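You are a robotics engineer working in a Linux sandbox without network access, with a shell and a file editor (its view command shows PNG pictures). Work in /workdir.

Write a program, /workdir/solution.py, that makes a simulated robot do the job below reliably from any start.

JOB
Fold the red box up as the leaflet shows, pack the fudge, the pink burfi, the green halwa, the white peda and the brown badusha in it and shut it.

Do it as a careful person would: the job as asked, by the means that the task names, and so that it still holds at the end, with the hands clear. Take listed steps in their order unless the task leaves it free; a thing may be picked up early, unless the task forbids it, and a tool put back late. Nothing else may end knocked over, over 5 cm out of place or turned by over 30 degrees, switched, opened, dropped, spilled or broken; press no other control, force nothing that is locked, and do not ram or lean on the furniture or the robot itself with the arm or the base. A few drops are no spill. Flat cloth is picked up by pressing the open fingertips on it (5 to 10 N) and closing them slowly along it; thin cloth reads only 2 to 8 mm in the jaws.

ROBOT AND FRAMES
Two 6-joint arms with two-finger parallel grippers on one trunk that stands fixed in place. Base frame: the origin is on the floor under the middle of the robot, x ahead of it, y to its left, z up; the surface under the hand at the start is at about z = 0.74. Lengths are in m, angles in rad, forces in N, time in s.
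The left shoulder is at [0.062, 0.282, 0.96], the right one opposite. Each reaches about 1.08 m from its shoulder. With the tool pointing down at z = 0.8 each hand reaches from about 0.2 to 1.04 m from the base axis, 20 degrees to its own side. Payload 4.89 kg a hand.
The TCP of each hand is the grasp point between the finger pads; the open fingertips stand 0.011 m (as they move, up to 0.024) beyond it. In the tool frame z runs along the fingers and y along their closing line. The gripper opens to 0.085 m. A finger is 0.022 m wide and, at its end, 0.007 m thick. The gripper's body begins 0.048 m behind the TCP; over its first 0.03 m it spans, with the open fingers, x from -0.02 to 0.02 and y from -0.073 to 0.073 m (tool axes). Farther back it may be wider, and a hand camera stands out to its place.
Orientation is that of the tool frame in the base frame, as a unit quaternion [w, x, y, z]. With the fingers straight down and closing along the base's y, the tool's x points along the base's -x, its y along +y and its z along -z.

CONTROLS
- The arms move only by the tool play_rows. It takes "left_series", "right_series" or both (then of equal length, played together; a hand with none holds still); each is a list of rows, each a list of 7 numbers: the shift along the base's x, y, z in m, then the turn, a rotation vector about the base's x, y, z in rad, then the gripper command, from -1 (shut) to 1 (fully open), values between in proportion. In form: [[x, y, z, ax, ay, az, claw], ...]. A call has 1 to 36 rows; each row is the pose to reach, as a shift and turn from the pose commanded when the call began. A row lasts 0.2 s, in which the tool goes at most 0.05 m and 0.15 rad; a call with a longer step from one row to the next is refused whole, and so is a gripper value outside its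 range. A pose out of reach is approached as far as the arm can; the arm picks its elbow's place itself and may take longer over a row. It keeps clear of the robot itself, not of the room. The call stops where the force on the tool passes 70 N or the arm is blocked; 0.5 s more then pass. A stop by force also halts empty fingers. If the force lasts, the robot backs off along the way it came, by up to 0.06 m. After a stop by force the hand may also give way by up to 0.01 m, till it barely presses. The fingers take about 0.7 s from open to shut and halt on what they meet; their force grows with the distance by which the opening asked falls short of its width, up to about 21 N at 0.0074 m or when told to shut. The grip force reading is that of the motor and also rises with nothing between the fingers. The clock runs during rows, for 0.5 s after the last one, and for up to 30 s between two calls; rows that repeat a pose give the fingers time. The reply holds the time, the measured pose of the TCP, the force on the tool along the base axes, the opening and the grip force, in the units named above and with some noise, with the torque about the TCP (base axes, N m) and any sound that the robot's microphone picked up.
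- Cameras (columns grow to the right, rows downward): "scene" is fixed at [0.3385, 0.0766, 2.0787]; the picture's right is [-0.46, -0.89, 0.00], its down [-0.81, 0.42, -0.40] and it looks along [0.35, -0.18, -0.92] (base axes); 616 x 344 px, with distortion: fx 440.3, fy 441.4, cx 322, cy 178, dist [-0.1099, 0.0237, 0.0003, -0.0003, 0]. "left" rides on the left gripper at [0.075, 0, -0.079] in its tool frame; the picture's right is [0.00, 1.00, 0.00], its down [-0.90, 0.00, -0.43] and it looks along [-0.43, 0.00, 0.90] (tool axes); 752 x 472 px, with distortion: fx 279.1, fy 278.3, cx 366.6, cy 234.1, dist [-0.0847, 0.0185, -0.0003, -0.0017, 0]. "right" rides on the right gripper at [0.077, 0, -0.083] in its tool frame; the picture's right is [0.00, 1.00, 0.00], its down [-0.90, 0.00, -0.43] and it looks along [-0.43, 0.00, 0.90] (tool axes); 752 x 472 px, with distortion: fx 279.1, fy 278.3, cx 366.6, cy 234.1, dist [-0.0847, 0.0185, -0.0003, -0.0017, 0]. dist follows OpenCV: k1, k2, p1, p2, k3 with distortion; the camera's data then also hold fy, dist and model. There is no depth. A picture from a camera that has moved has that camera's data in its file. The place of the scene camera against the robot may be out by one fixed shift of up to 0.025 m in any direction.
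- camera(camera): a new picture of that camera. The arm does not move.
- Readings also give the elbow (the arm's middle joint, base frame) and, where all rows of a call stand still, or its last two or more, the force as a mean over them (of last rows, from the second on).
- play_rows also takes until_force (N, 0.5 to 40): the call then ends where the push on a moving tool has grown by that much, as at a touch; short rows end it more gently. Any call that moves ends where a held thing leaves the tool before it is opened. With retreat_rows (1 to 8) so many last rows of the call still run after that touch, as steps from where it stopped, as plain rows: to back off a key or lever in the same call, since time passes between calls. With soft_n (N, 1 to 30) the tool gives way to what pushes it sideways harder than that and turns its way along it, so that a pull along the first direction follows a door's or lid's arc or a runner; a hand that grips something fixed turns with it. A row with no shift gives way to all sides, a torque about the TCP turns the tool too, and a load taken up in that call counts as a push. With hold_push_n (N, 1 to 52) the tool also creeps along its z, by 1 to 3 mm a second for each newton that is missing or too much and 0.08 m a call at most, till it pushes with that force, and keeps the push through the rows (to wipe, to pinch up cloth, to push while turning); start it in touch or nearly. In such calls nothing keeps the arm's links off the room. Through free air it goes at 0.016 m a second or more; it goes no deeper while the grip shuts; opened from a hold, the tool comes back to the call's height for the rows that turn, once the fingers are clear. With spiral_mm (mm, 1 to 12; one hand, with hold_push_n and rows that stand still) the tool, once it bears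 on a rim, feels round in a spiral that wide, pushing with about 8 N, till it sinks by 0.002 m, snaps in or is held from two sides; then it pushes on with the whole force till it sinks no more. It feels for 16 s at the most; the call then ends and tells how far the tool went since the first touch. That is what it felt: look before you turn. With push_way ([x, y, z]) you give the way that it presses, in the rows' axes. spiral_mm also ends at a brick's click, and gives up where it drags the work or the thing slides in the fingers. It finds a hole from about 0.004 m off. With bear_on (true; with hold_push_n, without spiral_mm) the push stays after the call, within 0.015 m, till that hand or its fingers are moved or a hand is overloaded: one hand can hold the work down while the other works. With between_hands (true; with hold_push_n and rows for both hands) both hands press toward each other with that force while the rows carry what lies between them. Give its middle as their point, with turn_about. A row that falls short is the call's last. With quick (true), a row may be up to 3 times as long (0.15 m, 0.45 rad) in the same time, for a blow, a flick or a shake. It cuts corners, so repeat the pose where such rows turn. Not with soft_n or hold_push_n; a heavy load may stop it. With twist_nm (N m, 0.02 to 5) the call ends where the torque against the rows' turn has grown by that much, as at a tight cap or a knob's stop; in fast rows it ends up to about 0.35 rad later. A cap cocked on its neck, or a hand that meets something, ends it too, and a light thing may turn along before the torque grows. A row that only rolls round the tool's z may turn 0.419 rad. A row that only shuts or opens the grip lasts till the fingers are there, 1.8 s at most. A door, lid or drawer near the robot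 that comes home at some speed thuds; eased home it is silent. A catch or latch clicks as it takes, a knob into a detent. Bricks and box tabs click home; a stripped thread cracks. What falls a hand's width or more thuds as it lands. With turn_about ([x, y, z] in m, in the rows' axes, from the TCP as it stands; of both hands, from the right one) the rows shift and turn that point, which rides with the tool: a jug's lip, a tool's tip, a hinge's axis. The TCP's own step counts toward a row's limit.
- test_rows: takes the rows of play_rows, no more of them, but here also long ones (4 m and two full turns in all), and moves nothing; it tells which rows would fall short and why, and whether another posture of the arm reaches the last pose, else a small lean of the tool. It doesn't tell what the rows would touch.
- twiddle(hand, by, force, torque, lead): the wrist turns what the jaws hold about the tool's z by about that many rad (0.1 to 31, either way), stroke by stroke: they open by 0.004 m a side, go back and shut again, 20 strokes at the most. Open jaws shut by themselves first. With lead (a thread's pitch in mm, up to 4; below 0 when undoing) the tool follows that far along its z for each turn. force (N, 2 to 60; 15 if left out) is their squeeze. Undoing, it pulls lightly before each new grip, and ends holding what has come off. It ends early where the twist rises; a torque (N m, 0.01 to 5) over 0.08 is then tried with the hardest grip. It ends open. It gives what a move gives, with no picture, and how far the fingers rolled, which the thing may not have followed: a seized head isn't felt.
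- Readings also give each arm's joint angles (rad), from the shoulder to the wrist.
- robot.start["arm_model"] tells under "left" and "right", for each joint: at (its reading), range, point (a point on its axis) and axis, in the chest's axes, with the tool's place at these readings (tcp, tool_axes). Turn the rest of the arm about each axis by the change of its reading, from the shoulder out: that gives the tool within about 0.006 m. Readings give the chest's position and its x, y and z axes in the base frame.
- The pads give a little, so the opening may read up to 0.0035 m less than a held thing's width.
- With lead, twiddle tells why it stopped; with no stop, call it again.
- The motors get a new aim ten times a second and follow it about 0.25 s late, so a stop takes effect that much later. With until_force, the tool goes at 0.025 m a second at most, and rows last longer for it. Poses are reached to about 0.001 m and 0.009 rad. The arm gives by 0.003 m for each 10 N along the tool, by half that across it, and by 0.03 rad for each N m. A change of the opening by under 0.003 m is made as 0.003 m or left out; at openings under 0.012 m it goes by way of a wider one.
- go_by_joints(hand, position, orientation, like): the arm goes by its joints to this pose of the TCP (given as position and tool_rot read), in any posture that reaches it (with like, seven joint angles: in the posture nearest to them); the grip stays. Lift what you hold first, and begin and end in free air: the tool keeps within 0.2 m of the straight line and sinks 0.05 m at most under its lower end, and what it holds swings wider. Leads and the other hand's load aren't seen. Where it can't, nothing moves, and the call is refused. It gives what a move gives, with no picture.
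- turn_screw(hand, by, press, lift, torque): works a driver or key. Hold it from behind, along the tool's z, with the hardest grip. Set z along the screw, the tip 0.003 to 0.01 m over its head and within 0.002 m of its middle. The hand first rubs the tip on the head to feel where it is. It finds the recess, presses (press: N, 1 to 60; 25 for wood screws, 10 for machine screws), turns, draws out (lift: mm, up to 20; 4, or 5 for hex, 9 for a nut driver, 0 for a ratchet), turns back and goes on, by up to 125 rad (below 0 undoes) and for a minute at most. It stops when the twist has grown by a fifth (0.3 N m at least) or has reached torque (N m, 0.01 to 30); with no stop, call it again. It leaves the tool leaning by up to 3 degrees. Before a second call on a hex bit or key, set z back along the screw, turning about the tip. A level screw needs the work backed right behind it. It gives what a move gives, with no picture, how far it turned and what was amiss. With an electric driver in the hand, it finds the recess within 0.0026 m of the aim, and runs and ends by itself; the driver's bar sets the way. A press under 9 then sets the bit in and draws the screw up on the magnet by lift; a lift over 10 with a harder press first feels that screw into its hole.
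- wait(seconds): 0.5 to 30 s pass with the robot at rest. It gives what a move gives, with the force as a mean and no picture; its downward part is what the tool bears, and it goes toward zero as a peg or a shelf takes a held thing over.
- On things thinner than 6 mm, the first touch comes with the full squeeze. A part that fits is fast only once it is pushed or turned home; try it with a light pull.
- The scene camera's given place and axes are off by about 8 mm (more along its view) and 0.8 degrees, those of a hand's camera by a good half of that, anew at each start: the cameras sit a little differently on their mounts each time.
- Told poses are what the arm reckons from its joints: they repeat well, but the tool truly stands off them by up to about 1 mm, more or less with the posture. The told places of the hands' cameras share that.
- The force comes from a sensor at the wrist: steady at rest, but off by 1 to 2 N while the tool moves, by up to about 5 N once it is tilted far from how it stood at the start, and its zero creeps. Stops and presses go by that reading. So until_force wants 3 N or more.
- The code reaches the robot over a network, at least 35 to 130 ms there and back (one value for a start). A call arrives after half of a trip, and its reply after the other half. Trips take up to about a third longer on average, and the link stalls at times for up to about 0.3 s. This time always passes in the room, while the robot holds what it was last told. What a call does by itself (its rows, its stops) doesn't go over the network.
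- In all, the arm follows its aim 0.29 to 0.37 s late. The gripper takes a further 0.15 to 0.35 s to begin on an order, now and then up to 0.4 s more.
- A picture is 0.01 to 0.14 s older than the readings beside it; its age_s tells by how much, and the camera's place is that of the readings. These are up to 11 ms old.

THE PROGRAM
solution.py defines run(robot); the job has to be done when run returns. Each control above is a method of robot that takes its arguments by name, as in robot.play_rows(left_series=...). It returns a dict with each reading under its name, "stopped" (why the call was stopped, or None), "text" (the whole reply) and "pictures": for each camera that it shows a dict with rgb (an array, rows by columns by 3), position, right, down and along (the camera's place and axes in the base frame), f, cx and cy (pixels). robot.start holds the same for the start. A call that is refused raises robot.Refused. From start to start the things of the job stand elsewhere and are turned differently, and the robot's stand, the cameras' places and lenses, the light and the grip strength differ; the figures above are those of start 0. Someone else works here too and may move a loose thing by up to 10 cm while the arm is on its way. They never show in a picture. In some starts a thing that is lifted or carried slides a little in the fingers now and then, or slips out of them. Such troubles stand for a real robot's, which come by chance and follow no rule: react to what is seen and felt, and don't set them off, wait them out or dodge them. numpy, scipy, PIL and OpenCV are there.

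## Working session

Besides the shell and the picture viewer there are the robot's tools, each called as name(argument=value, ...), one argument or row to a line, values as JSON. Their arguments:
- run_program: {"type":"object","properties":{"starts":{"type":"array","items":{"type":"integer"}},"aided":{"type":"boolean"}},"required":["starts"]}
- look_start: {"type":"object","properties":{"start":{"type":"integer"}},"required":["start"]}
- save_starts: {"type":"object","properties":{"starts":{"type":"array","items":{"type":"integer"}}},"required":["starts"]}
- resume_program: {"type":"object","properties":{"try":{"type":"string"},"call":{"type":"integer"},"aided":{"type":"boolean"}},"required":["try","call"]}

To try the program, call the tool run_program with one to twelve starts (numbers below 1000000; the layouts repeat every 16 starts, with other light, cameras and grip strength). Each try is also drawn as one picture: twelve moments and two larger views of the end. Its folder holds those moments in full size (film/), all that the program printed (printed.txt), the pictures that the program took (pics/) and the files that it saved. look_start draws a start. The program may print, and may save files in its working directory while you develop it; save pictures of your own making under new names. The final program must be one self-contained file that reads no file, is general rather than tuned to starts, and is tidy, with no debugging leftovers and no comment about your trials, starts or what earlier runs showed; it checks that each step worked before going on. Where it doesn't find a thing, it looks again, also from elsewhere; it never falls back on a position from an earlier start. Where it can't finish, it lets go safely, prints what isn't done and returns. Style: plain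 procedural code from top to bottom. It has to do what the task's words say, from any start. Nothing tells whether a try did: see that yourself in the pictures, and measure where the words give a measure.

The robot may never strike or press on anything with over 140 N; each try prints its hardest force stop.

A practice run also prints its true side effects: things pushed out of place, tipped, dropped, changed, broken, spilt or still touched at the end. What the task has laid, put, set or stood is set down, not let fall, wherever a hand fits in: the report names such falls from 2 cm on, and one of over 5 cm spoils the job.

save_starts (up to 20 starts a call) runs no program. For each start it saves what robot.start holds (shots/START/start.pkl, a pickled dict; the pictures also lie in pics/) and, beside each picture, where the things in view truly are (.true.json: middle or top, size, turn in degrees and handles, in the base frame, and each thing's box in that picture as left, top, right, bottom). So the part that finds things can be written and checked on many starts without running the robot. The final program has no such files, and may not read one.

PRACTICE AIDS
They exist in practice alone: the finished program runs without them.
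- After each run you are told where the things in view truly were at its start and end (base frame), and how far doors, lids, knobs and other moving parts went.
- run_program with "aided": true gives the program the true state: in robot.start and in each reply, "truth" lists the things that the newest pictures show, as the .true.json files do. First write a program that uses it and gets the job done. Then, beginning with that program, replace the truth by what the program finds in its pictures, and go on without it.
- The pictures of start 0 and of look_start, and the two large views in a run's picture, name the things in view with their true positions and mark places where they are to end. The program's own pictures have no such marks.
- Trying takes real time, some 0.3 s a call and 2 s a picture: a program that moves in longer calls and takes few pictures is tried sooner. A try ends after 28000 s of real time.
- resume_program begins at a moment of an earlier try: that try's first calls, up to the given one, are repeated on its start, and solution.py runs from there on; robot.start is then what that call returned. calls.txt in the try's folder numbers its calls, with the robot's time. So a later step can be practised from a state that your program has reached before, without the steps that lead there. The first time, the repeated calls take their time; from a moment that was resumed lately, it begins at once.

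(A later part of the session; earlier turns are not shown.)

View /tmp/o.png

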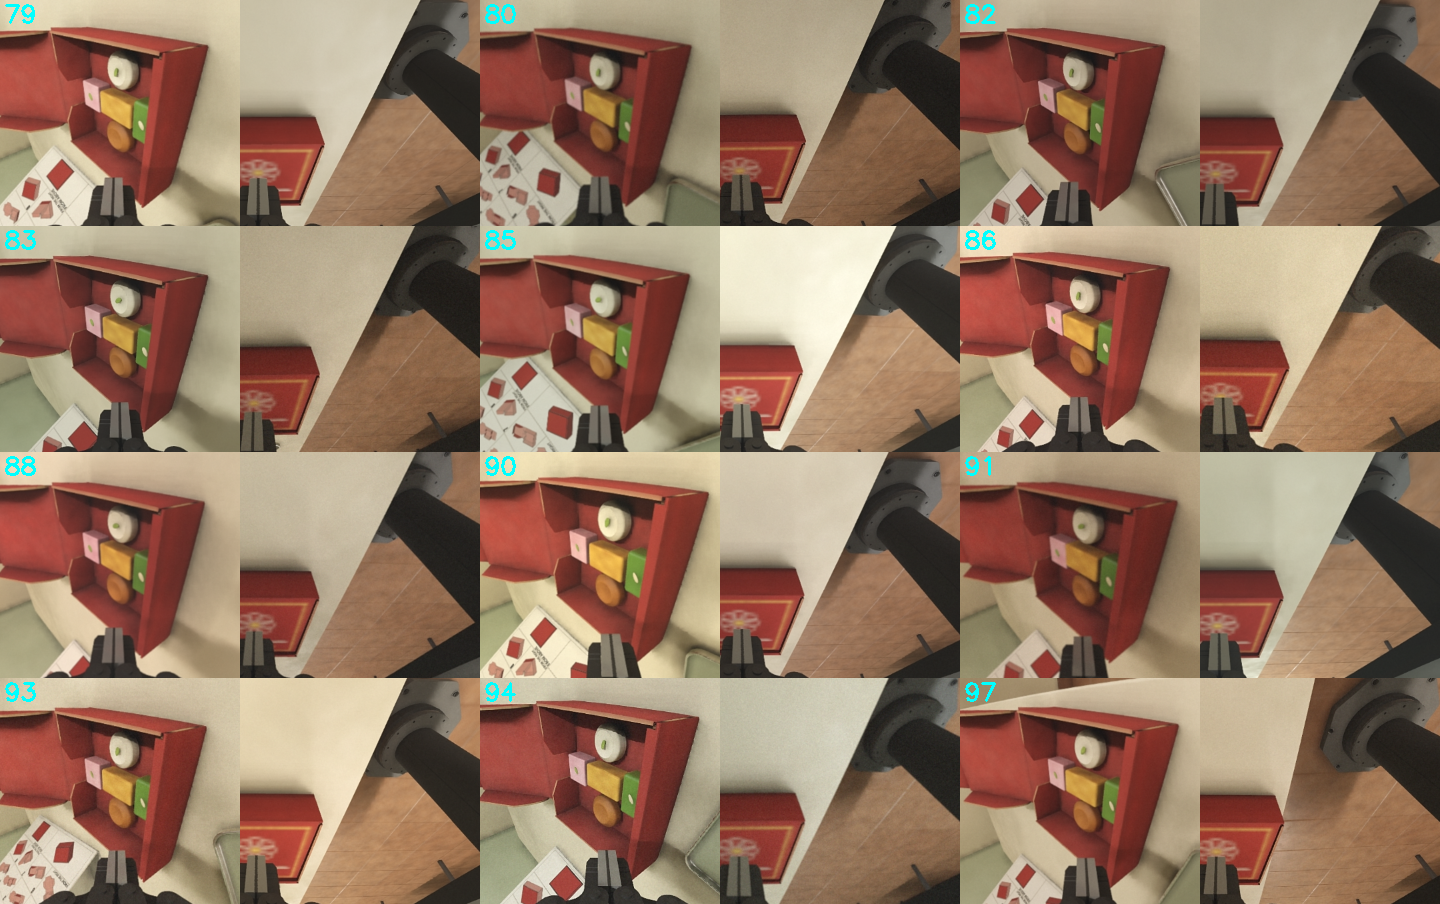

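View /workdir/runs/081_start93/film.png

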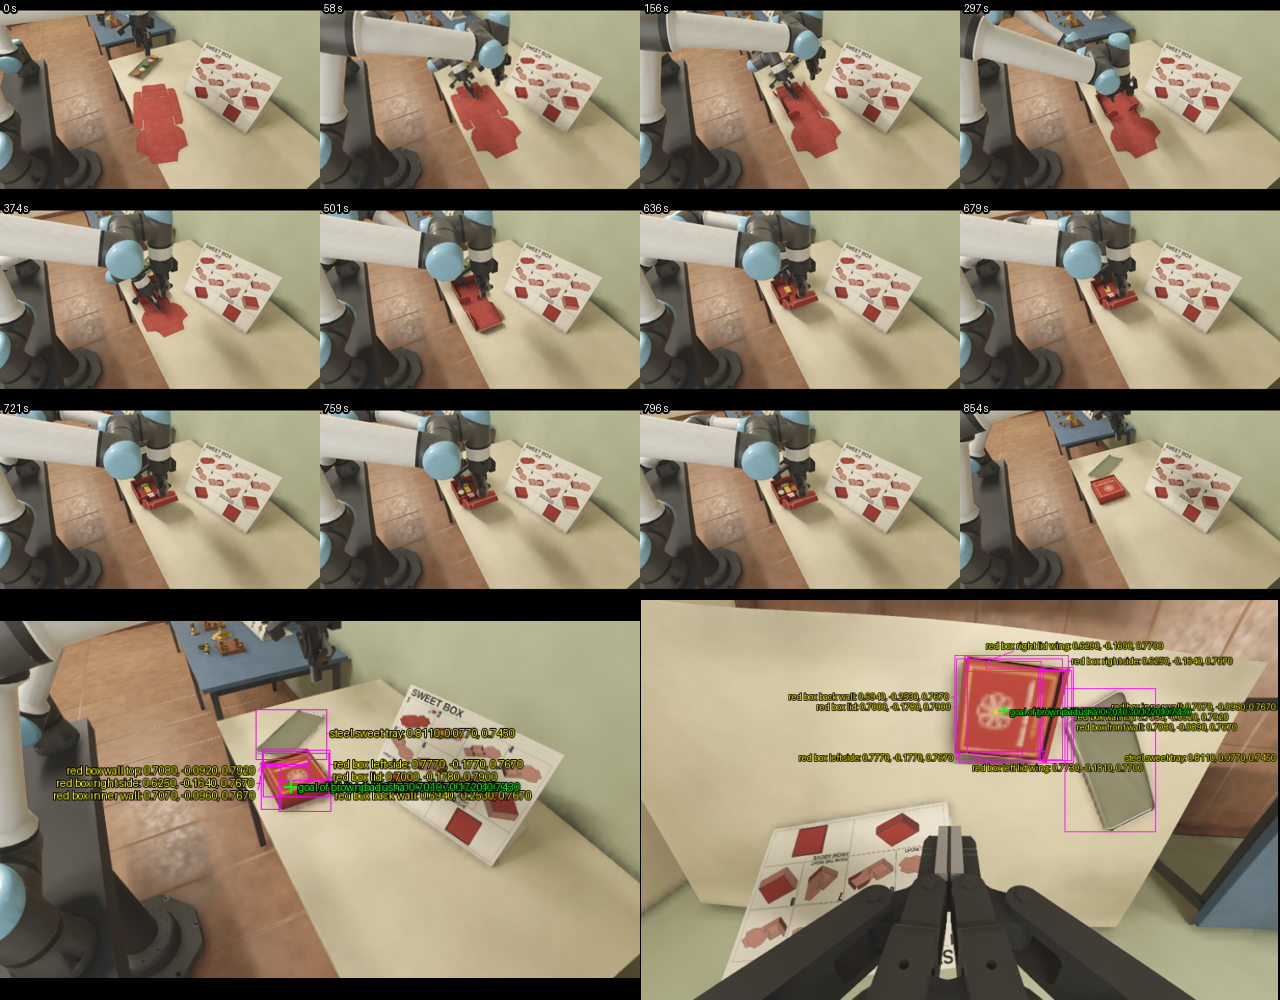

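```bash
cd /workdir && grep -nE "open\(|pickle|truth|imwrite|imread|print\(|^import|^from|TODO|debug" solution.py; grep -n "#" solution.py | grep -v "# -----"; python3 - <<'EOF'
import ast,re
s=open('solution.py').read(); t=ast.parse(s)
names=[n.name for n in t.body if isinstance(n,(ast.FunctionDef,ast.ClassDef))]+[x.id for n in t.body if isinstance(n,ast.Assign) for x in ast.walk(n.targets[0]) if isinstance(x,ast.Name)]
print('unused:',[n for n in names if len(re.findall(r'\b'+n+r'\b',s))<2], 'longest line', max(map(len,s.split('\n'))))
EOF
cat runs/081_start*/printed.txt | sort | uniq -c
```

```text
6:import cv2
7:import numpy as np
8:from scipy.optimize import least_squares
9:from scipy.spatial.transform import Rotation
807:            print(f"Trying again, since {trouble}.")
1495:        print("The box is folded, packed and shut.")
1497:        print(f"Stopped, since {trouble}. Not done: {', '.join(step[0] for step in to_do)}.")
345:PANELS = {  # name: the panel it hangs on, a point of the crease, the azimuth away from the crease, the outline
498:SWEETS = {  # name: length, breadth and height in mm, and the logs of red and of blue over green
1216:SLOTS = {  # name: u and v in the box, the azimuth of the hand's camera there, and how far the hand may lean that way
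1319:    give, under, enough = 0.3, 0.88, 0.55  # mm that it gives for each N, mm to close under its width, N that hold it
unused: ['run'] longest line 120
     12 The box is folded, packed and shut.
```

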